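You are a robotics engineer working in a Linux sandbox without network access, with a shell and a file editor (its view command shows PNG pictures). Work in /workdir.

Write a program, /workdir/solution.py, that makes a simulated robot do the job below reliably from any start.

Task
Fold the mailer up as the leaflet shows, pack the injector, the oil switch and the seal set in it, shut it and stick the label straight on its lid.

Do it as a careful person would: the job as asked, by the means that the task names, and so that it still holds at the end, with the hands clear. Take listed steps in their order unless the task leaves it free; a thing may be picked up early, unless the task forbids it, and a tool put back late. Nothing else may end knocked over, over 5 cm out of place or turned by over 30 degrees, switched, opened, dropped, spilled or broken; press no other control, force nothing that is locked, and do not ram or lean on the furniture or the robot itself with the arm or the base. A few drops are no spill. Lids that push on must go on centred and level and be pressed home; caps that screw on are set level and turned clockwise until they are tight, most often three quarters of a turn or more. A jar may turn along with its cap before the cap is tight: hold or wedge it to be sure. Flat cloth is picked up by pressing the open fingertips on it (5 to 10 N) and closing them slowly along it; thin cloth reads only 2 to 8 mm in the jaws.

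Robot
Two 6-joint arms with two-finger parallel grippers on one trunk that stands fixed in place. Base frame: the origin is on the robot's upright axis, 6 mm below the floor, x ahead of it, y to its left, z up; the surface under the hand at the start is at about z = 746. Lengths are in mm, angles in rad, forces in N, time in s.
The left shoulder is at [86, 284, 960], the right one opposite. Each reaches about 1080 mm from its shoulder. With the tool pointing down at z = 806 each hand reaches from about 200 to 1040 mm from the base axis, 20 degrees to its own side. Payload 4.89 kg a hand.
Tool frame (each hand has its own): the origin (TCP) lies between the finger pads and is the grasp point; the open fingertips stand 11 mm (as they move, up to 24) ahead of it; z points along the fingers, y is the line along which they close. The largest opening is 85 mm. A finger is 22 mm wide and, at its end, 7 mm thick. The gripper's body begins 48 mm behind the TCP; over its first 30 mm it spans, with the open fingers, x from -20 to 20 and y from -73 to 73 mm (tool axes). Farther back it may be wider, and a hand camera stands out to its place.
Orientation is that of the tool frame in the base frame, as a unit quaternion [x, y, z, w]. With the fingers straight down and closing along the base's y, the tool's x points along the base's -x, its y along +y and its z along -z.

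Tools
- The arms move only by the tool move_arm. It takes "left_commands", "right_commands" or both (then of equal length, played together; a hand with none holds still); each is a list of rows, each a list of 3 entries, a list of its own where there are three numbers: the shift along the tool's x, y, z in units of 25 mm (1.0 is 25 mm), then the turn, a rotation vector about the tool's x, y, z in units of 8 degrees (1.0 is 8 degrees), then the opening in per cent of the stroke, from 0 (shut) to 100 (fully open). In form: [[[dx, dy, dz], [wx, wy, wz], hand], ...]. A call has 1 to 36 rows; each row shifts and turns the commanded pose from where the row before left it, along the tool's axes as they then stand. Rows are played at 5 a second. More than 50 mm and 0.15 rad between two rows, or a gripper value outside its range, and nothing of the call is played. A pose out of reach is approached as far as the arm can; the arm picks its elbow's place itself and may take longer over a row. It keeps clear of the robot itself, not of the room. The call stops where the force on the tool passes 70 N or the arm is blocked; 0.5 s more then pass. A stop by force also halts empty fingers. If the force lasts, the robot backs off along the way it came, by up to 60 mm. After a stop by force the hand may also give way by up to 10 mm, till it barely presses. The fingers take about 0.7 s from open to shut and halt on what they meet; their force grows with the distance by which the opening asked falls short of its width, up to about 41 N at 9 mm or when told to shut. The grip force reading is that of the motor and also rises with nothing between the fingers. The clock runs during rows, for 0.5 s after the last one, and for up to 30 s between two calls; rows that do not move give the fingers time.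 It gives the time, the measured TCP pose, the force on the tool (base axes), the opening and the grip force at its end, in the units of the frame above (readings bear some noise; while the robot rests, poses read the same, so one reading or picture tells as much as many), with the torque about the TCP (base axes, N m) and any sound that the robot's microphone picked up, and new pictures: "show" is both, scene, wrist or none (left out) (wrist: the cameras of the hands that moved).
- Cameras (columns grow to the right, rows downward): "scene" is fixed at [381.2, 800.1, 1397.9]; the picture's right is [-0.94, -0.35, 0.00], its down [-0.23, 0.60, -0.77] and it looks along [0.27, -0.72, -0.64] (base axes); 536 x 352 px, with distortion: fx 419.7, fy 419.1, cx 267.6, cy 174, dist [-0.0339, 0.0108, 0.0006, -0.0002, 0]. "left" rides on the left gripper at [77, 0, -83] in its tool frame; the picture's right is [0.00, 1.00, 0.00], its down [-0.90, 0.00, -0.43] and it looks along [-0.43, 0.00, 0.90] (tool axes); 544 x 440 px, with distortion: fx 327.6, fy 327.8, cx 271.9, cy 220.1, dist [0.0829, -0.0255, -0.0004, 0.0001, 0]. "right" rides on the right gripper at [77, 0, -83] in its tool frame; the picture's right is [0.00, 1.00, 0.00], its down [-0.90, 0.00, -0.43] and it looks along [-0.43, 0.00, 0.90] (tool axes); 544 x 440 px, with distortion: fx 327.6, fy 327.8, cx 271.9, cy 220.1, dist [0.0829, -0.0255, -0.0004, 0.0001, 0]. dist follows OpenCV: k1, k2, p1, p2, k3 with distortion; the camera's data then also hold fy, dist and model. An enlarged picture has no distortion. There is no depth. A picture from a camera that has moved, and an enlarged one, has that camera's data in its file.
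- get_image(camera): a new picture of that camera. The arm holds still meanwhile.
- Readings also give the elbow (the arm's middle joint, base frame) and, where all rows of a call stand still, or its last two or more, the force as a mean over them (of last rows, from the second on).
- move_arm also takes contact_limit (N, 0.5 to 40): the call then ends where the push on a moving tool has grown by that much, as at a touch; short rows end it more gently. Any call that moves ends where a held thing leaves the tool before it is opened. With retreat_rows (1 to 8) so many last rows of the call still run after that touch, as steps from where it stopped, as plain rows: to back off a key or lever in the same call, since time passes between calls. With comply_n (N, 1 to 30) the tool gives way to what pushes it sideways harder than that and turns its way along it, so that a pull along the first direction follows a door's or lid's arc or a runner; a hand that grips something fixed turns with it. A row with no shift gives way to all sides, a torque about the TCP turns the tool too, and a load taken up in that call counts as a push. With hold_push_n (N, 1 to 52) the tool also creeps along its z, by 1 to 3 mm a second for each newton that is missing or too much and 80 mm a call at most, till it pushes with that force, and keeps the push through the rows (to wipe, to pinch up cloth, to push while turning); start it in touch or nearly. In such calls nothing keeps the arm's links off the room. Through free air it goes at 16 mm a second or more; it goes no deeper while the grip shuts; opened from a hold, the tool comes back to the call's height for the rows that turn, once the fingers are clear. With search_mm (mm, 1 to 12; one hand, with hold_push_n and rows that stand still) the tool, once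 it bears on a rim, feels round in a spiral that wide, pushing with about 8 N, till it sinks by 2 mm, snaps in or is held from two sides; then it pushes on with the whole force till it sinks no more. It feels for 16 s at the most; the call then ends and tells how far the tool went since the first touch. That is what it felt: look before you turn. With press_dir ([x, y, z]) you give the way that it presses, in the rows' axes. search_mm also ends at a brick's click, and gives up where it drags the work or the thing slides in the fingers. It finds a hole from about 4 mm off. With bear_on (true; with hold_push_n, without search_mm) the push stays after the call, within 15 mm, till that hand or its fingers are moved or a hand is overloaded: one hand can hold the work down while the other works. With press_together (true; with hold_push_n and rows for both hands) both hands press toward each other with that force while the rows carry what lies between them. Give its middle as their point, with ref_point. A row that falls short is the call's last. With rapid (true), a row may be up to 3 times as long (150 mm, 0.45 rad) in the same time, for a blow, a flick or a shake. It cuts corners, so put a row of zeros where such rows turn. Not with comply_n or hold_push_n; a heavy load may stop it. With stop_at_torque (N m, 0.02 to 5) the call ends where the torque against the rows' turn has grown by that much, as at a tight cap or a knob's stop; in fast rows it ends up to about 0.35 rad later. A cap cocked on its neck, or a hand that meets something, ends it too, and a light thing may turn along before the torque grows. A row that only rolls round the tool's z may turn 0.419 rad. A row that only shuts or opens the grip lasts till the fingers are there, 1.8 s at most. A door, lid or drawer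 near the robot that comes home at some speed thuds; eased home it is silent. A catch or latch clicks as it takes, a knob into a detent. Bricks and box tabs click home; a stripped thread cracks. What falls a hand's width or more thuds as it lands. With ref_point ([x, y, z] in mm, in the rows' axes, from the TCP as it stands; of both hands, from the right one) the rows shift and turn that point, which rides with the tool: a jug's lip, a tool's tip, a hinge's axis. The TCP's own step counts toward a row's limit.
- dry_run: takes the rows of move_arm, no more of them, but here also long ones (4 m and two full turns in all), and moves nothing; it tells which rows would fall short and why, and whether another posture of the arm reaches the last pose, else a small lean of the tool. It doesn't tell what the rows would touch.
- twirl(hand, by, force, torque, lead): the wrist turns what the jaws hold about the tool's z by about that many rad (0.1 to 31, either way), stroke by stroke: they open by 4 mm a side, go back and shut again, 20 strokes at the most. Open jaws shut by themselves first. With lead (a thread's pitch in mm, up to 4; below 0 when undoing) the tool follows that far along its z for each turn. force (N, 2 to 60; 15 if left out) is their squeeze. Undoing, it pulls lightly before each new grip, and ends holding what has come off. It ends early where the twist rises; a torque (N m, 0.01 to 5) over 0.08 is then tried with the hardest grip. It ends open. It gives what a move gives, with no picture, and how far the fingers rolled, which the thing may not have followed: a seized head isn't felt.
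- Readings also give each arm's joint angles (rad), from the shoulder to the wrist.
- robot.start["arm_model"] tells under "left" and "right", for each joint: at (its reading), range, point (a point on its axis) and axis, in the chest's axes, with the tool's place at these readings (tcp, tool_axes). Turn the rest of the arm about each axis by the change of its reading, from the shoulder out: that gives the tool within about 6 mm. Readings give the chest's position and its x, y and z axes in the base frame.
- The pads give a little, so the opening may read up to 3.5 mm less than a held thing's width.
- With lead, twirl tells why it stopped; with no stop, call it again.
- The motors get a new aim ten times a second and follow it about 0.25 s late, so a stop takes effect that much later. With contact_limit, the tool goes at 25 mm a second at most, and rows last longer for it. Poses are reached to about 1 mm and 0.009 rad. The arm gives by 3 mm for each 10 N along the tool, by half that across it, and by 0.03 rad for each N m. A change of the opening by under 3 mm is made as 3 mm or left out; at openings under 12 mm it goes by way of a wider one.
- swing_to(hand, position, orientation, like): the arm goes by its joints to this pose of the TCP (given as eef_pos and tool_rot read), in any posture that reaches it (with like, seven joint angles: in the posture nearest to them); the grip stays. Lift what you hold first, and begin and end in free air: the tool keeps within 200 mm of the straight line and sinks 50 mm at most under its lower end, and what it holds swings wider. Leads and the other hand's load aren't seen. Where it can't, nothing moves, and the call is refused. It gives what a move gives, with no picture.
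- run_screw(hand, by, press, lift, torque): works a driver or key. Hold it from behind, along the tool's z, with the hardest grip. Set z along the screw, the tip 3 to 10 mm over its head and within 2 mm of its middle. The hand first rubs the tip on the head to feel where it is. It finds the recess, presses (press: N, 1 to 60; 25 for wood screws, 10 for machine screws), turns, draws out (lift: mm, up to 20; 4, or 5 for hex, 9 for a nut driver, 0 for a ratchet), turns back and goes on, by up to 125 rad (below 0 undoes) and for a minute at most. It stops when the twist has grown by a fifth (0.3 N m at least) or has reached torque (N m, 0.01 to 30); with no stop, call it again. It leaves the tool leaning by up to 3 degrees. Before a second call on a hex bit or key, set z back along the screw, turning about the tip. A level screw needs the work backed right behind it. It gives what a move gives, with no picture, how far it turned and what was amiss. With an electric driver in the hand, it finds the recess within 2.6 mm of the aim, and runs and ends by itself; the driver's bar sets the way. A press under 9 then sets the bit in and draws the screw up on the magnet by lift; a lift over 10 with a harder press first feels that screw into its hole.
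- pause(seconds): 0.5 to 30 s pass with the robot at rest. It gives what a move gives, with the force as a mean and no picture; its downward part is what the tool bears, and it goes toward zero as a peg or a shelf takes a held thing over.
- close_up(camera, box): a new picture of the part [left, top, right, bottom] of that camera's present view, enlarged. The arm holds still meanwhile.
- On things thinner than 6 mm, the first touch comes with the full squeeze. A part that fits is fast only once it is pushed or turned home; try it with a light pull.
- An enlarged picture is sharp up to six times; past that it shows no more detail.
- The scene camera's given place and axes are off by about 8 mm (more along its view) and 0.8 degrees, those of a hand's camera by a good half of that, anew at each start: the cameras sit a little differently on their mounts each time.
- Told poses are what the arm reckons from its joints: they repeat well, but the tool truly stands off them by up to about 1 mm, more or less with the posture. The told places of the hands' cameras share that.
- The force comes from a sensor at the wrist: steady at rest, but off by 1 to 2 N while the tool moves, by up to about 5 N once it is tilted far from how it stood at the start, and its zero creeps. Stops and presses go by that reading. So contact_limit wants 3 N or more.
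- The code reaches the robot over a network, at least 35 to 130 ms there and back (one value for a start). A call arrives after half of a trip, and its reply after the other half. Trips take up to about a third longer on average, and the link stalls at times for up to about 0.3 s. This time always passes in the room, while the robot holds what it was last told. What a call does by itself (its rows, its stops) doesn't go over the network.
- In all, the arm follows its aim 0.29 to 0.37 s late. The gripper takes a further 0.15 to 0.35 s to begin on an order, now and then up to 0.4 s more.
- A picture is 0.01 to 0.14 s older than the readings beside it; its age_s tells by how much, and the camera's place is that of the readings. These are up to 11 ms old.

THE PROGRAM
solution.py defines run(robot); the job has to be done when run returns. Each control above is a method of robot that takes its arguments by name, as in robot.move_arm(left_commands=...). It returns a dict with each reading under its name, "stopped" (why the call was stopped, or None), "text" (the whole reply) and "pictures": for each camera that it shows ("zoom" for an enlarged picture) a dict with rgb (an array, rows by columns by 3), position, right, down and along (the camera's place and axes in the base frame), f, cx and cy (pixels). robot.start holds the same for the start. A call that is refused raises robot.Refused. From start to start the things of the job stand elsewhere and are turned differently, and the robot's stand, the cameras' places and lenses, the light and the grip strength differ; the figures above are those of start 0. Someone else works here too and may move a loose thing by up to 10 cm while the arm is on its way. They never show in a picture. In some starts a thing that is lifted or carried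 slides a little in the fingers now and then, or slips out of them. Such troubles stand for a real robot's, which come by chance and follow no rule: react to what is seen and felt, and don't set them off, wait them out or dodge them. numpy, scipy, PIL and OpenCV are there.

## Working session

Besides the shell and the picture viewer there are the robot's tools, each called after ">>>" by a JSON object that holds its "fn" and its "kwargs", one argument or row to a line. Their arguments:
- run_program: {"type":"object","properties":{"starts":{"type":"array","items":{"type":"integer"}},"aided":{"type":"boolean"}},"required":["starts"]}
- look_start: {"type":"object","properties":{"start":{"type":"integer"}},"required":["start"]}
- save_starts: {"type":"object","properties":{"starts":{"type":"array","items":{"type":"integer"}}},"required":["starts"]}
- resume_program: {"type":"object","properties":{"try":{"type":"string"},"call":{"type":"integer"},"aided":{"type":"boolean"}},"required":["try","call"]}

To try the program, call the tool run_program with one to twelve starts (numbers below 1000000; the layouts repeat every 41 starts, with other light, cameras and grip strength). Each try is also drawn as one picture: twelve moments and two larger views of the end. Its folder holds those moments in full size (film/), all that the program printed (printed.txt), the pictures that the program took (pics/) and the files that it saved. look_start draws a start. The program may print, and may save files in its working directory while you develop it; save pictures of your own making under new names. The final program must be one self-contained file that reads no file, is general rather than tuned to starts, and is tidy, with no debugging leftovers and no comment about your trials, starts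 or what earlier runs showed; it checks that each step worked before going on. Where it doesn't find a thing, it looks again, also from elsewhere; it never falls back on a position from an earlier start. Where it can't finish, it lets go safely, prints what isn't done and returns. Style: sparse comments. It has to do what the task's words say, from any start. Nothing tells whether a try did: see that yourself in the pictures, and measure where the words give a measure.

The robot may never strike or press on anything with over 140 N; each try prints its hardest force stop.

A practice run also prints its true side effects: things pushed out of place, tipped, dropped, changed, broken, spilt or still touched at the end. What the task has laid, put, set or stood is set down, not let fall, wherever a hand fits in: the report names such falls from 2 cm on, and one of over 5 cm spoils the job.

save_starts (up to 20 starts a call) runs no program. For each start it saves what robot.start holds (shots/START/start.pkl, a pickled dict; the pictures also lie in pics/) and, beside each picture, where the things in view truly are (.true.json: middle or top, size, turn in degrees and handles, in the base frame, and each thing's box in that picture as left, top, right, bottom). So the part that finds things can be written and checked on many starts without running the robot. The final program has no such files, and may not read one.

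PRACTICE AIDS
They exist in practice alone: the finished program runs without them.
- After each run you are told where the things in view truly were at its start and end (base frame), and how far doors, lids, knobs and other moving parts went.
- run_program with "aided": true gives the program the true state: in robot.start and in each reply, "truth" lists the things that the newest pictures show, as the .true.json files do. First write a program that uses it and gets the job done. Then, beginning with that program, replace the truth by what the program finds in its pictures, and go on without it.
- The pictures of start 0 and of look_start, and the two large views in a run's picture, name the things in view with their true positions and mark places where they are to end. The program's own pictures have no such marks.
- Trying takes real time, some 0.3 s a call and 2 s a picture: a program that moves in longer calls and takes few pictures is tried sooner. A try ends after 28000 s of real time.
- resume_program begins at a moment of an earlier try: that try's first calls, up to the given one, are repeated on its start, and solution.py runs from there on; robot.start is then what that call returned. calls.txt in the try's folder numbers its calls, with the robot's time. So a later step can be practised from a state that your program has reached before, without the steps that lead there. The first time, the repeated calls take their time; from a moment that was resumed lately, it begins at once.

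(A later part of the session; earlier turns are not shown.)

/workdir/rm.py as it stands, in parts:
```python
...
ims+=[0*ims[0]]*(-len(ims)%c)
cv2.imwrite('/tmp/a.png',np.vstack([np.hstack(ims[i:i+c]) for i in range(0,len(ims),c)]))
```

>>> {"fn": "run_program", "kwargs": {
  "starts": [50,57,84,95,102,148,85,87]
}}

```text
start 50: the program ran to its end; ended at 644 s after 292 calls; force stops 0; side effects: none; picture: runs/058_start50/film.png
truly, at the start (base frame, mm): mailer middle [652.0, 2.0, 740.0], turned -66.0 degrees; injector middle [808.0, 305.0, 749.0], turned -83.0 degrees; mailer inside top [656.0, 4.0, 741.0], turned -66.0 degrees; oil switch middle [740.0, 407.0, 754.0], turned -178.0 degrees; seal set middle [632.0, 293.0, 749.0], turned -1.0 degrees; label middle [946.0, -324.0, 813.0], turned -107.0 degrees; mailer right front ear middle [621.0, -151.0, 740.0], turned to -0.0 degrees (shut 90.0, open 0.0); mailer front wall middle [568.0, -35.0, 740.0], turned to 0.0 degrees (shut 90.0, open 0.0); mailer right outer wall middle [707.0, -120.0, 740.0], turned to 0.0 degrees (shut 90.0, open 0.0); mailer left inner wall middle [570.0, 186.0, 740.0], turned to 0.0 degrees (shut 90.0, open 0.0); mailer right wall top middle [721.0, -151.0, 740.0], turned to 0.0 degrees (shut 90.0, open 0.0); mailer left lid wing middle [773.0, 182.0, 740.0], turned to 0.0 degrees (shut 90.0, open 0.0); mailer left back ear middle [683.0, 156.0, 740.0], turned to 0.0 degrees (shut 90.0, open 0.0); mailer right inner wall middle [734.0, -181.0, 740.0], turned to 0.0 degrees (shut 90.0, open 0.0); mailer left wall top middle [583.0, 156.0, 740.0], turned to 0.0 degrees (shut 90.0, open 0.0); mailer left front ear middle [517.0, 82.0, 740.0], turned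 to -0.0 degrees (shut 90.0, open 0.0)
truly, at the end (base frame, mm): label middle [633.0, -39.0, 800.0], turned -85.0 degrees; mailer left wall top middle [618.0, 81.0, 801.0], turned to 93.4 degrees (shut 90.0, open 0.0); mailer right wall top middle [637.0, -118.0, 801.0], turned to 87.2 degrees (shut 90.0, open 0.0); mailer left lid wing middle [620.0, 73.0, 776.0], turned to 90.6 degrees (shut 90.0, open 0.0); mailer right lid wing middle [637.0, -109.0, 776.0], turned to 92.0 degrees (shut 90.0, open 0.0); mailer left outer wall middle [618.0, 84.0, 771.0], turned to 89.6 degrees (shut 90.0, open 0.0); mailer right outer wall middle [637.0, -122.0, 771.0], turned to 89.6 degrees (shut 90.0, open 0.0); mailer right inner wall middle [637.0, -115.0, 771.0], turned to 92.1 degrees (shut 90.0, open 0.0); mailer left inner wall middle [619.0, 77.0, 770.0], turned to 85.9 degrees (shut 90.0, open 0.0); mailer lid middle [628.0, -19.0, 798.0], turned to 91.5 degrees (shut 90.0, open 0.0); mailer front wall middle [566.0, -24.0, 770.0], turned to 89.5 degrees (shut 90.0, open 0.0); mailer tuck flap middle [569.0, -24.0, 769.0], turned to 88.1 degrees (shut 90.0, open 0.0); mailer back wall middle [688.0, -13.0, 770.0], turned to 90.7 degrees (shut 90.0, open 0.0)
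truly, parts that move: mailer right front ear turns from 90 (shut) to 0 (open) degrees: -0 at the start, -27.1 to 152.5 on the way, 89.5 at the end; mailer front wall turns from 90 (shut) to 0 (open) degrees: 0 at the start, -0.2 to 146.1 on the way, 89.5 at the end; mailer right outer wall turns from 90 (shut) to 0 (open) degrees: 0 at the start, 0 to 90.9 on the way, 89.6 at the end; mailer left inner wall turns from 90 (shut) to 0 (open) degrees: 0 at the start, 0 to 109.9 on the way, 85.9 at the end; mailer right wall top turns from 90 (shut) to 0 (open) degrees: 0 at the start, 0 to 92.5 on the way, 87.2 at the end; mailer left lid wing turns from 90 (shut) to 0 (open) degrees: 0 at the start, 0 to 153.8 on the way, 90.6 at the end; mailer left back ear turns from 90 (shut) to 0 (open) degrees: 0 at the start, -20.7 to 152.7 on the way, 89.6 at the end; mailer right inner wall turns from 90 (shut) to 0 (open) degrees: 0 at the start, 0 to 122.1 on the way, 92.1 at the end
The mailer is folded, packed, shut and labelled.

start 57: the program ran to its end; ended at 692 s after 306 calls; force stops 0; side effects: none; picture: runs/058_start57/film.png
truly, at the start (base frame, mm): mailer middle [742.0, 115.0, 750.0], turned 124.0 degrees; injector middle [841.0, 352.0, 760.0], turned 13.0 degrees; mailer inside top [739.0, 113.0, 752.0], turned 124.0 degrees; oil switch middle [677.0, 372.0, 765.0], turned 125.0 degrees; seal set middle [560.0, 373.0, 760.0], turned -92.0 degrees; label middle [541.0, -235.0, 824.0], turned -119.0 degrees; mailer right inner wall middle [631.0, 282.0, 750.0], turned to 0.0 degrees (shut 90.0, open 0.0); mailer tuck flap middle [518.0, -34.0, 750.0], turned to -0.0 degrees (shut 90.0, open 0.0); label feeder middle [574.0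, -253.0, 786.0], turned -119.0 degrees; mailer right wall top middle [649.0, 255.0, 750.0], turned to 0.0 degrees (shut 90.0, open 0.0); mailer left lid wing middle [653.0, -82.0, 750.0], turned to 0.0 degrees (shut 90.0, open 0.0); mailer lid middle [590.0, 14.0, 750.0], turned to -0.0 degrees (shut 90.0, open 0.0); mailer right back ear middle [596.0, 171.0, 750.0], turned to 0.0 degrees (shut 90.0, open 0.0); mailer right outer wall middle [668.0, 226.0, 750.0], turned to 0.0 degrees (shut 90.0, open 0.0); mailer back wall middle [665.0, 64.0, 750.0], turned to -0.0 degrees (shut 90.0, open 0.0); mailer left back ear middle [737.0, -41.0, 750.0], turned to 0.0 degrees (shut 90.0, open 0.0)
truly, at the end (base frame, mm): label middle [632.0, 44.0, 811.0], turned -94.0 degrees; mailer left wall top middle [637.0, 166.0, 811.0], turned to 94.2 degrees (shut 90.0, open 0.0); mailer right wall top middle [624.0, -34.0, 812.0], turned to 86.4 degrees (shut 90.0, open 0.0); mailer left lid wing middle [637.0, 156.0, 786.0], turned to 92.9 degrees (shut 90.0, open 0.0); mailer right lid wing middle [625.0, -25.0, 786.0], turned to 92.0 degrees (shut 90.0, open 0.0); mailer left outer wall middle [637.0, 169.0, 781.0], turned to 89.6 degrees (shut 90.0, open 0.0); mailer right outer wall middle [624.0, -38.0, 781.0], turned to 89.6 degrees (shut 90.0, open 0.0); mailer right inner wall middle [625.0, -31.0, 782.0], turned to 92.9 degrees (shut 90.0, open 0.0); mailer left inner wall middle [637.0, 162.0, 781.0], turned to 85.1 degrees (shut 90.0, open 0.0); label feeder middle [574.0, -253.0, 786.0], turned -119.0 degrees; mailer lid middle [631.0, 66.0, 809.0], turned to 91.5 degrees (shut 90.0, open 0.0); mailer front wall middle [569.0, 69.0, 781.0], turned to 89.4 degrees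 (shut 90.0, open 0.0); mailer tuck flap middle [572.0, 69.0, 780.0], turned to 88.1 degrees (shut 90.0, open 0.0); mailer back wall middle [692.0, 62.0, 781.0], turned to 90.7 degrees (shut 90.0, open 0.0)
truly, parts that move: mailer right inner wall turns from 90 (shut) to 0 (open) degrees: 0 at the start, -0.1 to 120.9 on the way, 92.9 at the end; mailer tuck flap turns from 90 (shut) to 0 (open) degrees: -0 at the start, -0.2 to 117.6 on the way, 88.1 at the end; mailer right wall top turns from 90 (shut) to 0 (open) degrees: 0 at the start, 0 to 92.9 on the way, 86.4 at the end; mailer left lid wing turns from 90 (shut) to 0 (open) degrees: 0 at the start, 0 to 157.7 on the way, 92.9 at the end; mailer lid turns from 90 (shut) to 0 (open) degrees: -0 at the start, -2.9 to 91.5 on the way, 91.5 at the end; mailer right back ear turns from 90 (shut) to 0 (open) degrees: 0 at the start, -21.6 to 152 on the way, 89.5 at the end; mailer right outer wall turns from 90 (shut) to 0 (open) degrees: 0 at the start, -0.3 to 90.5 on the way, 89.6 at the end; mailer back wall turns from 90 (shut) to 0 (open) degrees: -0 at the start, -0.7 to 145.5 on the way, 90.7 at the end
The mailer is folded, packed, shut and labelled.

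start 84: the program ran to its end; ended at 666 s after 292 calls; force stops 0; side effects: none; picture: runs/058_start84/film.png
truly, at the start (base frame, mm): mailer middle [715.0, 6.0, 732.0], turned -156.0 degrees; injector middle [722.0, 340.0, 741.0], turned -135.0 degrees; mailer inside top [717.0, 2.0, 733.0], turned -156.0 degrees; oil switch middle [499.0, 153.0, 746.0], turned 175.0 degrees; seal set middle [562.0, 248.0, 741.0], turned -53.0 degrees; label middle [690.0, -412.0, 805.0], turned -90.0 degrees; mailer right inner wall middle [531.0, -75.0, 732.0], turned to 0.0 degrees (shut 90.0, open 0.0); mailer right back ear middle [635.0, -128.0, 732.0], turned to 0.0 degrees (shut 90.0, open 0.0); mailer right wall top middle [561.0, -62.0, 732.0], turned to 0.0 degrees (shut 90.0, open 0.0); mailer right lid wing middle [684.0, -209.0, 732.0], turned to 0.0 degrees (shut 90.0, open 0.0); mailer right outer wall middle [593.0, -48.0, 732.0], turned to 0.0 degrees (shut 90.0, open 0.0); mailer left front ear middle [796.0, 140.0, 732.0], turned to -0.0 degrees (shut 90.0, open 0.0); mailer front wall middle [679.0, 90.0, 732.0], turned to 0.0 degrees (shut 90.0, open 0.0); mailer right front ear middle [562.0, 38.0, 732.0], turned to -0.0 degrees (shut 90.0, open 0.0); label feeder middle [727.0, -412.0, 768.0], turned -90.0 degrees; mailer back wall middle [752.0, -79.0, 732.0], turned to -0.0 degrees (shut 90.0, open 0.0)
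truly, at the end (base frame, mm): label middle [630.0, -49.0, 792.0], turned -88.0 degrees; mailer right wall top middle [631.0, -127.0, 793.0], turned to 87.7 degrees (shut 90.0, open 0.0); mailer left wall top middle [625.0, 73.0, 793.0], turned to 93.8 degrees (shut 90.0, open 0.0); mailer right lid wing middle [631.0, -119.0, 768.0], turned to 90.6 degrees (shut 90.0, open 0.0); mailer left lid wing middle [626.0, 64.0, 768.0], turned to 92.7 degrees (shut 90.0, open 0.0); mailer right outer wall middle [631.0, -131.0, 763.0], turned to 89.6 degrees (shut 90.0, open 0.0); mailer left outer wall middle [625.0, 76.0, 763.0], turned to 89.6 degrees (shut 90.0, open 0.0); mailer right inner wall middle [631.0, -124.0, 763.0], turned to 91.7 degrees (shut 90.0, open 0.0); mailer left inner wall middle [625.0, 69.0, 763.0], turned to 85.5 degrees (shut 90.0, open 0.0); mailer lid middle [629.0, -27.0, 791.0], turned to 91.5 degrees (shut 90.0, open 0.0); mailer front wall middle [566.0, -29.0, 762.0], turned to 89.5 degrees (shut 90.0, open 0.0); mailer tuck flap middle [569.0, -29.0, 761.0], turned to 88.1 degrees (shut 90.0, open 0.0); mailer back wall middle [689.0, -25.0, 763.0], turned to 90.7 degrees (shut 90.0, open 0.0); label feeder middle [727.0, -412.0, 768.0], turned -90.0 degrees
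truly, parts that move: mailer right inner wall turns from 90 (shut) to 0 (open) degrees: 0 at the start, 0 to 121.3 on the way, 91.7 at the end; mailer right back ear turns from 90 (shut) to 0 (open) degrees: 0 at the start, -25 to 154.8 on the way, 89.5 at the end; mailer right wall top turns from 90 (shut) to 0 (open) degrees: 0 at the start, 0 to 93.3 on the way, 87.7 at the end; mailer right lid wing turns from 90 (shut) to 0 (open) degrees: 0 at the start, 0 to 154 on the way, 90.6 at the end; mailer right outer wall turns from 90 (shut) to 0 (open) degrees: 0 at the start, 0 to 90.9 on the way, 89.6 at the end; mailer left front ear turns from 90 (shut) to 0 (open) degrees: -0 at the start, -22.7 to 153.8 on the way, 89.5 at the end; mailer front wall turns from 90 (shut) to 0 (open) degrees: 0 at the start, -0.2 to 144.5 on the way, 89.5 at the end; mailer right front ear turns from 90 (shut) to 0 (open) degrees: -0 at the start, -22.7 to 153.5 on the way, 89.5 at the end
The mailer is folded, packed, shut and labelled.

start 95: the program ran to its end; ended at 707 s after 304 calls; force stops 0; side effects: none; picture: runs/058_start95/film.png
truly, at the start (base frame, mm): mailer middle [750.0, -110.0, 745.0], turned -11.0 degrees; injector middle [703.0, 256.0, 754.0], turned 150.0 degrees; mailer inside top [751.0, -106.0, 746.0], turned -11.0 degrees; oil switch middle [569.0, 405.0, 759.0], turned 91.0 degrees; seal set middle [588.0, 265.0, 754.0], turned -3.0 degrees; label middle [600.0, -390.0, 818.0], turned -72.0 degrees; label feeder middle [635.0, -379.0, 781.0], turned -72.0 degrees; mailer left front ear middle [607.0, -173.0, 745.0], turned to -0.0 degrees (shut 90.0, open 0.0); mailer front wall middle [732.0, -200.0, 745.0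], turned to 0.0 degrees (shut 90.0, open 0.0); mailer left outer wall middle [619.0, -83.0, 745.0], turned to 0.0 degrees (shut 90.0, open 0.0); mailer left wall top middle [585.0, -76.0, 745.0], turned to 0.0 degrees (shut 90.0, open 0.0); mailer left inner wall middle [553.0, -70.0, 745.0], turned to 0.0 degrees (shut 90.0, open 0.0); mailer right front ear middle [857.0, -224.0, 745.0], turned to -0.0 degrees (shut 90.0, open 0.0); mailer tuck flap middle [804.0, 154.0, 745.0], turned to -0.0 degrees (shut 90.0, open 0.0); mailer left back ear middle [643.0, 4.0, 745.0], turned to 0.0 degrees (shut 90.0, open 0.0); mailer left lid wing middle [674.0, 93.0, 745.0], turned to 0.0 degrees (shut 90.0, open 0.0)
truly, at the end (base frame, mm): label middle [630.0, -49.0, 806.0], turned -88.0 degrees; mailer right wall top middle [627.0, -130.0, 806.0], turned to 88.4 degrees (shut 90.0, open 0.0); mailer left wall top middle [623.0, 71.0, 806.0], turned to 93.0 degrees (shut 90.0, open 0.0); mailer right lid wing middle [628.0, -121.0, 781.0], turned to 92.1 degrees (shut 90.0, open 0.0); mailer left lid wing middle [624.0, 62.0, 781.0], turned to 92.5 degrees (shut 90.0, open 0.0); mailer right outer wall middle [627.0, -133.0, 776.0], turned to 89.6 degrees (shut 90.0, open 0.0); mailer left outer wall middle [623.0, 74.0, 776.0], turned to 89.6 degrees (shut 90.0, open 0.0); mailer right inner wall middle [627.0, -126.0, 776.0], turned to 90.9 degrees (shut 90.0, open 0.0); mailer left inner wall middle [623.0, 67.0, 776.0], turned to 86.3 degrees (shut 90.0, open 0.0); mailer lid middle [626.0, -29.0, 804.0], turned to 91.5 degrees (shut 90.0, open 0.0); label feeder middle [635.0, -379.0, 781.0], turned -72.0 degrees; mailer front wall middle [563.0, -31.0, 775.0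], turned to 89.5 degrees (shut 90.0, open 0.0); mailer tuck flap middle [566.0, -31.0, 774.0], turned to 88.1 degrees (shut 90.0, open 0.0); mailer back wall middle [686.0, -28.0, 776.0], turned to 90.7 degrees (shut 90.0, open 0.0)
truly, parts that move: mailer left front ear turns from 90 (shut) to 0 (open) degrees: -0 at the start, -38.7 to 154 on the way, 89.5 at the end; mailer front wall turns from 90 (shut) to 0 (open) degrees: 0 at the start, -0.2 to 149.4 on the way, 89.5 at the end; mailer left outer wall turns from 90 (shut) to 0 (open) degrees: 0 at the start, -0.1 to 90.3 on the way, 89.6 at the end; mailer left wall top turns from 90 (shut) to 0 (open) degrees: 0 at the start, -0.4 to 98.3 on the way, 93 at the end; mailer left inner wall turns from 90 (shut) to 0 (open) degrees: 0 at the start, 0 to 107.1 on the way, 86.3 at the end; mailer right front ear turns from 90 (shut) to 0 (open) degrees: -0 at the start, -38.7 to 152.6 on the way, 89.5 at the end; mailer tuck flap turns from 90 (shut) to 0 (open) degrees: -0 at the start, -0 to 119.1 on the way, 88.1 at the end; mailer left back ear turns from 90 (shut) to 0 (open) degrees: 0 at the start, -19.1 to 154.7 on the way, 89.6 at the end
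The mailer is folded, packed, shut and labelled.

start 102: the program ran to its end; ended at 695 s after 302 calls; force stops 0; side effects: none; picture: runs/058_start102/film.png
truly, at the start (base frame, mm): mailer middle [735.0, -208.0, 740.0], turned 24.0 degrees; injector middle [807.0, 239.0, 749.0], turned -31.0 degrees; mailer inside top [734.0, -204.0, 741.0], turned 24.0 degrees; oil switch middle [857.0, 138.0, 754.0], turned -10.0 degrees; seal set middle [666.0, 181.0, 749.0], turned 68.0 degrees; label middle [827.0, -462.0, 813.0], turned -87.0 degrees; mailer tuck flap middle [625.0, 38.0, 740.0], turned to -0.0 degrees (shut 90.0, open 0.0); mailer lid middle [661.0, -41.0, 740.0], turned to -0.0 degrees (shut 90.0, open 0.0); mailer right lid wing middle [765.0, 7.0, 740.0], turned to 0.0 degrees (shut 90.0, open 0.0); mailer left front ear middle [656.0, -343.0, 740.0], turned to -0.0 degrees (shut 90.0, open 0.0); mailer left lid wing middle [556.0, -87.0, 740.0], turned to 0.0 degrees (shut 90.0, open 0.0); label feeder middle [864.0, -460.0, 776.0], turned -87.0 degrees; mailer left wall top middle [582.0, -276.0, 740.0], turned to 0.0 degrees (shut 90.0, open 0.0); mailer left outer wall middle [613.0, -263.0, 740.0], turned to 0.0 degrees (shut 90.0, open 0.0); mailer left inner wall middle [552.0, -290.0, 740.0], turned to 0.0 degrees (shut 90.0, open 0.0); mailer front wall middle [773.0, -292.0, 740.0], turned to 0.0 degrees (shut 90.0, open 0.0)
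truly, at the end (base frame, mm): label middle [630.0, -56.0, 800.0], turned -97.0 degrees; mailer right wall top middle [619.0, -136.0, 801.0], turned to 85.5 degrees (shut 90.0, open 0.0); mailer left wall top middle [640.0, 63.0, 801.0], turned to 92.8 degrees (shut 90.0, open 0.0); mailer right lid wing middle [620.0, -127.0, 776.0], turned to 92.8 degrees (shut 90.0, open 0.0); mailer right outer wall middle [618.0, -139.0, 771.0], turned to 89.6 degrees (shut 90.0, open 0.0); mailer left lid wing middle [639.0, 54.0, 776.0], turned to 93.1 degrees (shut 90.0, open 0.0); mailer right inner wall middle [619.0, -132.0, 771.0], turned to 93.8 degrees (shut 90.0, open 0.0); mailer left outer wall middle [640.0, 67.0, 771.0], turned to 89.6 degrees (shut 90.0, open 0.0); mailer left inner wall middle [639.0, 59.0, 770.0], turned to 86.5 degrees (shut 90.0, open 0.0); mailer lid middle [630.0, -36.0, 798.0], turned to 91.5 degrees (shut 90.0, open 0.0); mailer front wall middle [568.0, -30.0, 770.0], turned to 89.5 degrees (shut 90.0, open 0.0); mailer tuck flap middle [571.0, -30.0, 769.0], turned to 88.1 degrees (shut 90.0, open 0.0); mailer back wall middle [690.0, -43.0, 770.0], turned to 90.7 degrees (shut 90.0, open 0.0); label feeder middle [864.0, -460.0, 776.0], turned -87.0 degrees
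truly, parts that move: mailer tuck flap turns from 90 (shut) to 0 (open) degrees: -0 at the start, -0.1 to 120.6 on the way, 88.1 at the end; mailer lid turns from 90 (shut) to 0 (open) degrees: -0 at the start, -2.8 to 91.5 on the way, 91.5 at the end; mailer right lid wing turns from 90 (shut) to 0 (open) degrees: 0 at the start, 0 to 157.3 on the way, 92.8 at the end; mailer left front ear turns from 90 (shut) to 0 (open) degrees: -0 at the start, -25.4 to 156.8 on the way, 89.5 at the end; mailer left lid wing turns from 90 (shut) to 0 (open) degrees: 0 at the start, 0 to 157.8 on the way, 93.1 at the end; mailer left wall top turns from 90 (shut) to 0 (open) degrees: 0 at the start, -0.4 to 98.5 on the way, 92.8 at the end; mailer left outer wall turns from 90 (shut) to 0 (open) degrees: 0 at the start, -0.1 to 90.4 on the way, 89.6 at the end; mailer left inner wall turns from 90 (shut) to 0 (open) degrees: 0 at the start, 0 to 106.6 on the way, 86.5 at the end
The mailer is folded, packed, shut and labelled.

start 148: the program ran to its end; ended at 669 s after 294 calls; force stops 0; side effects: none; picture: runs/058_start148/film.png
truly, at the start (base frame, mm): mailer middle [721.0, -147.0, 738.0], turned 106.0 degrees; injector middle [697.0, 264.0, 747.0], turned -167.0 degrees; mailer inside top [717.0, -148.0, 739.0], turned 106.0 degrees; oil switch middle [740.0, 386.0, 752.0], turned -171.0 degrees; seal set middle [834.0, 282.0, 747.0], turned -133.0 degrees; label middle [907.0, -316.0, 811.0], turned -126.0 degrees; mailer lid middle [546.0, -198.0, 738.0], turned to -0.0 degrees (shut 90.0, open 0.0); mailer back wall middle [632.0, -172.0, 738.0], turned to -0.0 degrees (shut 90.0, open 0.0); mailer left lid wing middle [577.0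, -308.0, 738.0], turned to 0.0 degrees (shut 90.0, open 0.0); mailer left back ear middle [669.0, -294.0, 738.0], turned to 0.0 degrees (shut 90.0, open 0.0); mailer tuck flap middle [462.0, -222.0, 738.0], turned to -0.0 degrees (shut 90.0, open 0.0); mailer left outer wall middle [758.0, -275.0, 738.0], turned to 0.0 degrees (shut 90.0, open 0.0); mailer right lid wing middle [513.0, -88.0, 738.0], turned to 0.0 degrees (shut 90.0, open 0.0); mailer left wall top middle [768.0, -308.0, 738.0], turned to 0.0 degrees (shut 90.0, open 0.0); mailer right back ear middle [598.0, -50.0, 738.0], turned to 0.0 degrees (shut 90.0, open 0.0); mailer left inner wall middle [777.0, -340.0, 738.0], turned to 0.0 degrees (shut 90.0, open 0.0)
truly, at the end (base frame, mm): label middle [627.0, -29.0, 798.0], turned -90.0 degrees; mailer left wall top middle [624.0, 92.0, 799.0], turned to 93.7 degrees (shut 90.0, open 0.0); mailer right wall top middle [624.0, -108.0, 799.0], turned to 86.6 degrees (shut 90.0, open 0.0); mailer left lid wing middle [624.0, 83.0, 774.0], turned to 92.7 degrees (shut 90.0, open 0.0); mailer right lid wing middle [625.0, -100.0, 774.0], turned to 90.5 degrees (shut 90.0, open 0.0); mailer left outer wall middle [624.0, 96.0, 769.0], turned to 89.6 degrees (shut 90.0, open 0.0); mailer right outer wall middle [624.0, -112.0, 769.0], turned to 89.6 degrees (shut 90.0, open 0.0); mailer left inner wall middle [624.0, 88.0, 768.0], turned to 85.6 degrees (shut 90.0, open 0.0); mailer right inner wall middle [624.0, -104.0, 769.0], turned to 92.7 degrees (shut 90.0, open 0.0); mailer lid middle [625.0, -8.0, 797.0], turned to 91.5 degrees (shut 90.0, open 0.0); mailer front wall middle [562.0, -8.0, 768.0], turned to 89.4 degrees (shut 90.0, open 0.0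); mailer tuck flap middle [565.0, -8.0, 767.0], turned to 88.1 degrees (shut 90.0, open 0.0); mailer back wall middle [685.0, -8.0, 769.0], turned to 90.7 degrees (shut 90.0, open 0.0); label feeder middle [937.0, -338.0, 774.0], turned -126.0 degrees
truly, parts that move: mailer lid turns from 90 (shut) to 0 (open) degrees: -0 at the start, -2.5 to 91.5 on the way, 91.5 at the end; mailer back wall turns from 90 (shut) to 0 (open) degrees: -0 at the start, -0.7 to 145.6 on the way, 90.7 at the end; mailer left lid wing turns from 90 (shut) to 0 (open) degrees: 0 at the start, -0.4 to 157.5 on the way, 92.7 at the end; mailer left back ear turns from 90 (shut) to 0 (open) degrees: 0 at the start, -21.8 to 153.4 on the way, 89.6 at the end; mailer tuck flap turns from 90 (shut) to 0 (open) degrees: -0 at the start, -0 to 118.2 on the way, 88.1 at the end; mailer left outer wall turns from 90 (shut) to 0 (open) degrees: 0 at the start, 0 to 90.4 on the way, 89.6 at the end; mailer right lid wing turns from 90 (shut) to 0 (open) degrees: 0 at the start, 0 to 154 on the way, 90.5 at the end; mailer left wall top turns from 90 (shut) to 0 (open) degrees: 0 at the start, -0.3 to 99.4 on the way, 93.7 at the end
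The mailer is folded, packed, shut and labelled.

start 85: the program ran to its end; ended at 644 s after 296 calls; force stops 0; side effects: none; picture: runs/058_start85/film.png
truly, at the start (base frame, mm): mailer middle [613.0, -18.0, 739.0], turned -107.0 degrees; injector middle [785.0, 256.0, 749.0], turned 30.0 degrees; mailer inside top [617.0, -19.0, 741.0], turned -107.0 degrees; oil switch middle [559.0, 213.0, 754.0], turned -14.0 degrees; seal set middle [574.0, 391.0, 749.0], turned -157.0 degrees; label middle [824.0, -319.0, 813.0], turned -78.0 degrees; mailer right outer wall middle [573.0, -145.0, 739.0], turned to 0.0 degrees (shut 90.0, open 0.0); mailer right wall top middle [563.0, -178.0, 739.0], turned to 0.0 degrees (shut 90.0, open 0.0); mailer right inner wall middle [553.0, -210.0, 739.0], turned to 0.0 degrees (shut 90.0, open 0.0); mailer right back ear middle [662.0, -166.0, 739.0], turned to 0.0 degrees (shut 90.0, open 0.0); mailer right front ear middle [489.0, -112.0, 739.0], turned to -0.0 degrees (shut 90.0, open 0.0); mailer back wall middle [701.0, -45.0, 739.0], turned to -0.0 degrees (shut 90.0, open 0.0); mailer right lid wing middle [754.0, -182.0, 739.0], turned to 0.0 degrees (shut 90.0, open 0.0); mailer front wall middle [526.0, 10.0, 739.0], turned to 0.0 degrees (shut 90.0, open 0.0); mailer left inner wall middle [673.0, 174.0, 739.0], turned to 0.0 degrees (shut 90.0, open 0.0); mailer left wall top middle [663.0, 143.0, 739.0], turned to 0.0 degrees (shut 90.0, open 0.0)
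truly, at the end (base frame, mm): label middle [623.0, -19.0, 800.0], turned -90.0 degrees; mailer right wall top middle [622.0, -99.0, 801.0], turned to 88.8 degrees (shut 90.0, open 0.0); mailer left wall top middle [624.0, 101.0, 800.0], turned to 93.0 degrees (shut 90.0, open 0.0); mailer right lid wing middle [622.0, -90.0, 776.0], turned to 91.7 degrees (shut 90.0, open 0.0); mailer left lid wing middle [624.0, 92.0, 776.0], turned to 92.9 degrees (shut 90.0, open 0.0); mailer right outer wall middle [622.0, -102.0, 770.0], turned to 89.5 degrees (shut 90.0, open 0.0); mailer left outer wall middle [624.0, 105.0, 770.0], turned to 89.6 degrees (shut 90.0, open 0.0); mailer right inner wall middle [622.0, -95.0, 771.0], turned to 90.5 degrees (shut 90.0, open 0.0); mailer left inner wall middle [624.0, 97.0, 770.0], turned to 86.4 degrees (shut 90.0, open 0.0); mailer lid middle [624.0, 1.0, 798.0], turned to 91.5 degrees (shut 90.0, open 0.0); mailer front wall middle [561.0, 2.0, 770.0], turned to 89.5 degrees (shut 90.0, open 0.0); mailer tuck flap middle [564.0, 2.0, 769.0], turned to 88.1 degrees (shut 90.0, open 0.0); mailer back wall middle [684.0, 0.0, 770.0], turned to 90.7 degrees (shut 90.0, open 0.0); label feeder middle [861.0, -311.0, 775.0], turned -78.0 degrees
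truly, parts that move: mailer right outer wall turns from 90 (shut) to 0 (open) degrees: 0 at the start, 0 to 90.9 on the way, 89.5 at the end; mailer right wall top turns from 90 (shut) to 0 (open) degrees: 0 at the start, 0 to 94.7 on the way, 88.8 at the end; mailer right inner wall turns from 90 (shut) to 0 (open) degrees: 0 at the start, 0 to 120.7 on the way, 90.5 at the end; mailer right back ear turns from 90 (shut) to 0 (open) degrees: 0 at the start, -19.5 to 152.4 on the way, 89.5 at the end; mailer right front ear turns from 90 (shut) to 0 (open) degrees: -0 at the start, -27.1 to 152.4 on the way, 89.5 at the end; mailer back wall turns from 90 (shut) to 0 (open) degrees: -0 at the start, -0.8 to 144.7 on the way, 90.7 at the end; mailer right lid wing turns from 90 (shut) to 0 (open) degrees: 0 at the start, 0 to 155.9 on the way, 91.7 at the end; mailer front wall turns from 90 (shut) to 0 (open) degrees: 0 at the start, -0.2 to 146 on the way, 89.5 at the end
The mailer is folded, packed, shut and labelled.

start 87: the program ran to its end; ended at 684 s after 315 calls; force stops 0; side effects: none; picture: runs/058_start87/film.png
truly, at the start (base frame, mm): mailer middle [795.0, -22.0, 747.0], turned 174.0 degrees; injector middle [588.0, 161.0, 757.0], turned -29.0 degrees; mailer inside top [794.0, -26.0, 749.0], turned 174.0 degrees; oil switch middle [780.0, 264.0, 762.0], turned 146.0 degrees; seal set middle [630.0, 272.0, 757.0], turned -148.0 degrees; label middle [664.0, -491.0, 821.0], turned -59.0 degrees; mailer right front ear middle [677.0, 81.0, 747.0], turned to -0.0 degrees (shut 90.0, open 0.0); mailer right inner wall middle [595.0, -1.0, 747.0], turned to 0.0 degrees (shut 90.0, open 0.0); mailer right lid wing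 middle [662.0, -193.0, 747.0], turned to 0.0 degrees (shut 90.0, open 0.0); mailer right wall top middle [628.0, -5.0, 747.0], turned to 0.0 degrees (shut 90.0, open 0.0); label feeder middle [696.0, -472.0, 783.0], turned -59.0 degrees; mailer tuck flap middle [767.0, -290.0, 747.0], turned to -0.0 degrees (shut 90.0, open 0.0); mailer right outer wall middle [662.0, -8.0, 747.0], turned to 0.0 degrees (shut 90.0, open 0.0); mailer lid middle [776.0, -203.0, 747.0], turned to -0.0 degrees (shut 90.0, open 0.0); mailer right back ear middle [659.0, -99.0, 747.0], turned to 0.0 degrees (shut 90.0, open 0.0); mailer front wall middle [804.0, 69.0, 747.0], turned to 0.0 degrees (shut 90.0, open 0.0)
truly, at the end (base frame, mm): label middle [621.0, -58.0, 808.0], turned -94.0 degrees; mailer right wall top middle [612.0, -138.0, 808.0], turned to 87.4 degrees (shut 90.0, open 0.0); mailer left wall top middle [627.0, 62.0, 808.0], turned to 93.9 degrees (shut 90.0, open 0.0); mailer left lid wing middle [627.0, 53.0, 783.0], turned to 92.0 degrees (shut 90.0, open 0.0); mailer right lid wing middle [613.0, -129.0, 783.0], turned to 93.2 degrees (shut 90.0, open 0.0); mailer right outer wall middle [611.0, -142.0, 778.0], turned to 89.6 degrees (shut 90.0, open 0.0); mailer left outer wall middle [627.0, 65.0, 778.0], turned to 89.6 degrees (shut 90.0, open 0.0); mailer right inner wall middle [612.0, -134.0, 779.0], turned to 91.9 degrees (shut 90.0, open 0.0); mailer left inner wall middle [627.0, 58.0, 778.0], turned to 85.5 degrees (shut 90.0, open 0.0); mailer lid middle [620.0, -38.0, 806.0], turned to 91.5 degrees (shut 90.0, open 0.0); mailer front wall middle [558.0, -33.0, 778.0], turned to 89.5 degrees (shut 90.0, open 0.0); mailer tuck flap middle [561.0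, -34.0, 777.0], turned to 88.1 degrees (shut 90.0, open 0.0); mailer back wall middle [680.0, -43.0, 778.0], turned to 90.7 degrees (shut 90.0, open 0.0); label feeder middle [696.0, -472.0, 783.0], turned -59.0 degrees
truly, parts that move: mailer right front ear turns from 90 (shut) to 0 (open) degrees: -0 at the start, -22.5 to 151.7 on the way, 89.5 at the end; mailer right inner wall turns from 90 (shut) to 0 (open) degrees: 0 at the start, 0 to 121.8 on the way, 91.9 at the end; mailer right lid wing turns from 90 (shut) to 0 (open) degrees: 0 at the start, 0 to 158.7 on the way, 93.2 at the end; mailer right wall top turns from 90 (shut) to 0 (open) degrees: 0 at the start, 0 to 93.1 on the way, 87.4 at the end; mailer tuck flap turns from 90 (shut) to 0 (open) degrees: -0 at the start, -0 to 123.7 on the way, 88.1 at the end; mailer right outer wall turns from 90 (shut) to 0 (open) degrees: 0 at the start, 0 to 90.4 on the way, 89.6 at the end; mailer lid turns from 90 (shut) to 0 (open) degrees: -0 at the start, -2.6 to 91.5 on the way, 91.5 at the end; mailer right back ear turns from 90 (shut) to 0 (open) degrees: 0 at the start, -25.6 to 151.4 on the way, 89.5 at the end
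The mailer is folded, packed, shut and labelled.
```

```bash
cd /workdir; cp solution.py final_058.py
cat > ends.py <<'E'
"""ends.py RUN: per start, the packed box before shutting and the finished box, from the program's own pictures"""
import sys,glob,cv2,numpy as np
tiles=[]
for d in sorted(glob.glob('/workdir/runs/%s_*'%sys.argv[1]),key=lambda d:int(d.split('start')[1])):
    fs=sorted(glob.glob(d+'/pics/*_right.png'))
    def packed(f):
        im=cv2.imread(f)[60:260,140:420].astype('f4')+8
        b,g,r=np.log(im).transpose(2,0,1)
        return min((b-np.maximum(g,r)>.25).sum(),(g-np.maximum(b,r)>.15).sum(),(r-np.maximum(g,b)>.7).sum())>60
    f=[f for f in fs[-20:-3] if packed(f)] or fs[-1:]
    t=np.hstack([cv2.resize(cv2.imread(x)[40:260,130:440][::-1,::-1],None,fx=1.3,fy=1.3,interpolation=cv2.INTER_CUBIC) for x in (f[-1],fs[-1])])
    cv2.putText(t,d.split('_')[1],(5,20),0,.7,(0,255,255),2); tiles.append(t)
if len(tiles)%2: tiles.append(tiles[0]*0)
cv2.imwrite('/tmp/a.png',np.vstack([np.hstack(tiles[i:i+2]) for i in range(0,len(tiles),2)]))
E
python3 ends.py 058
```

```text
(no output)
```

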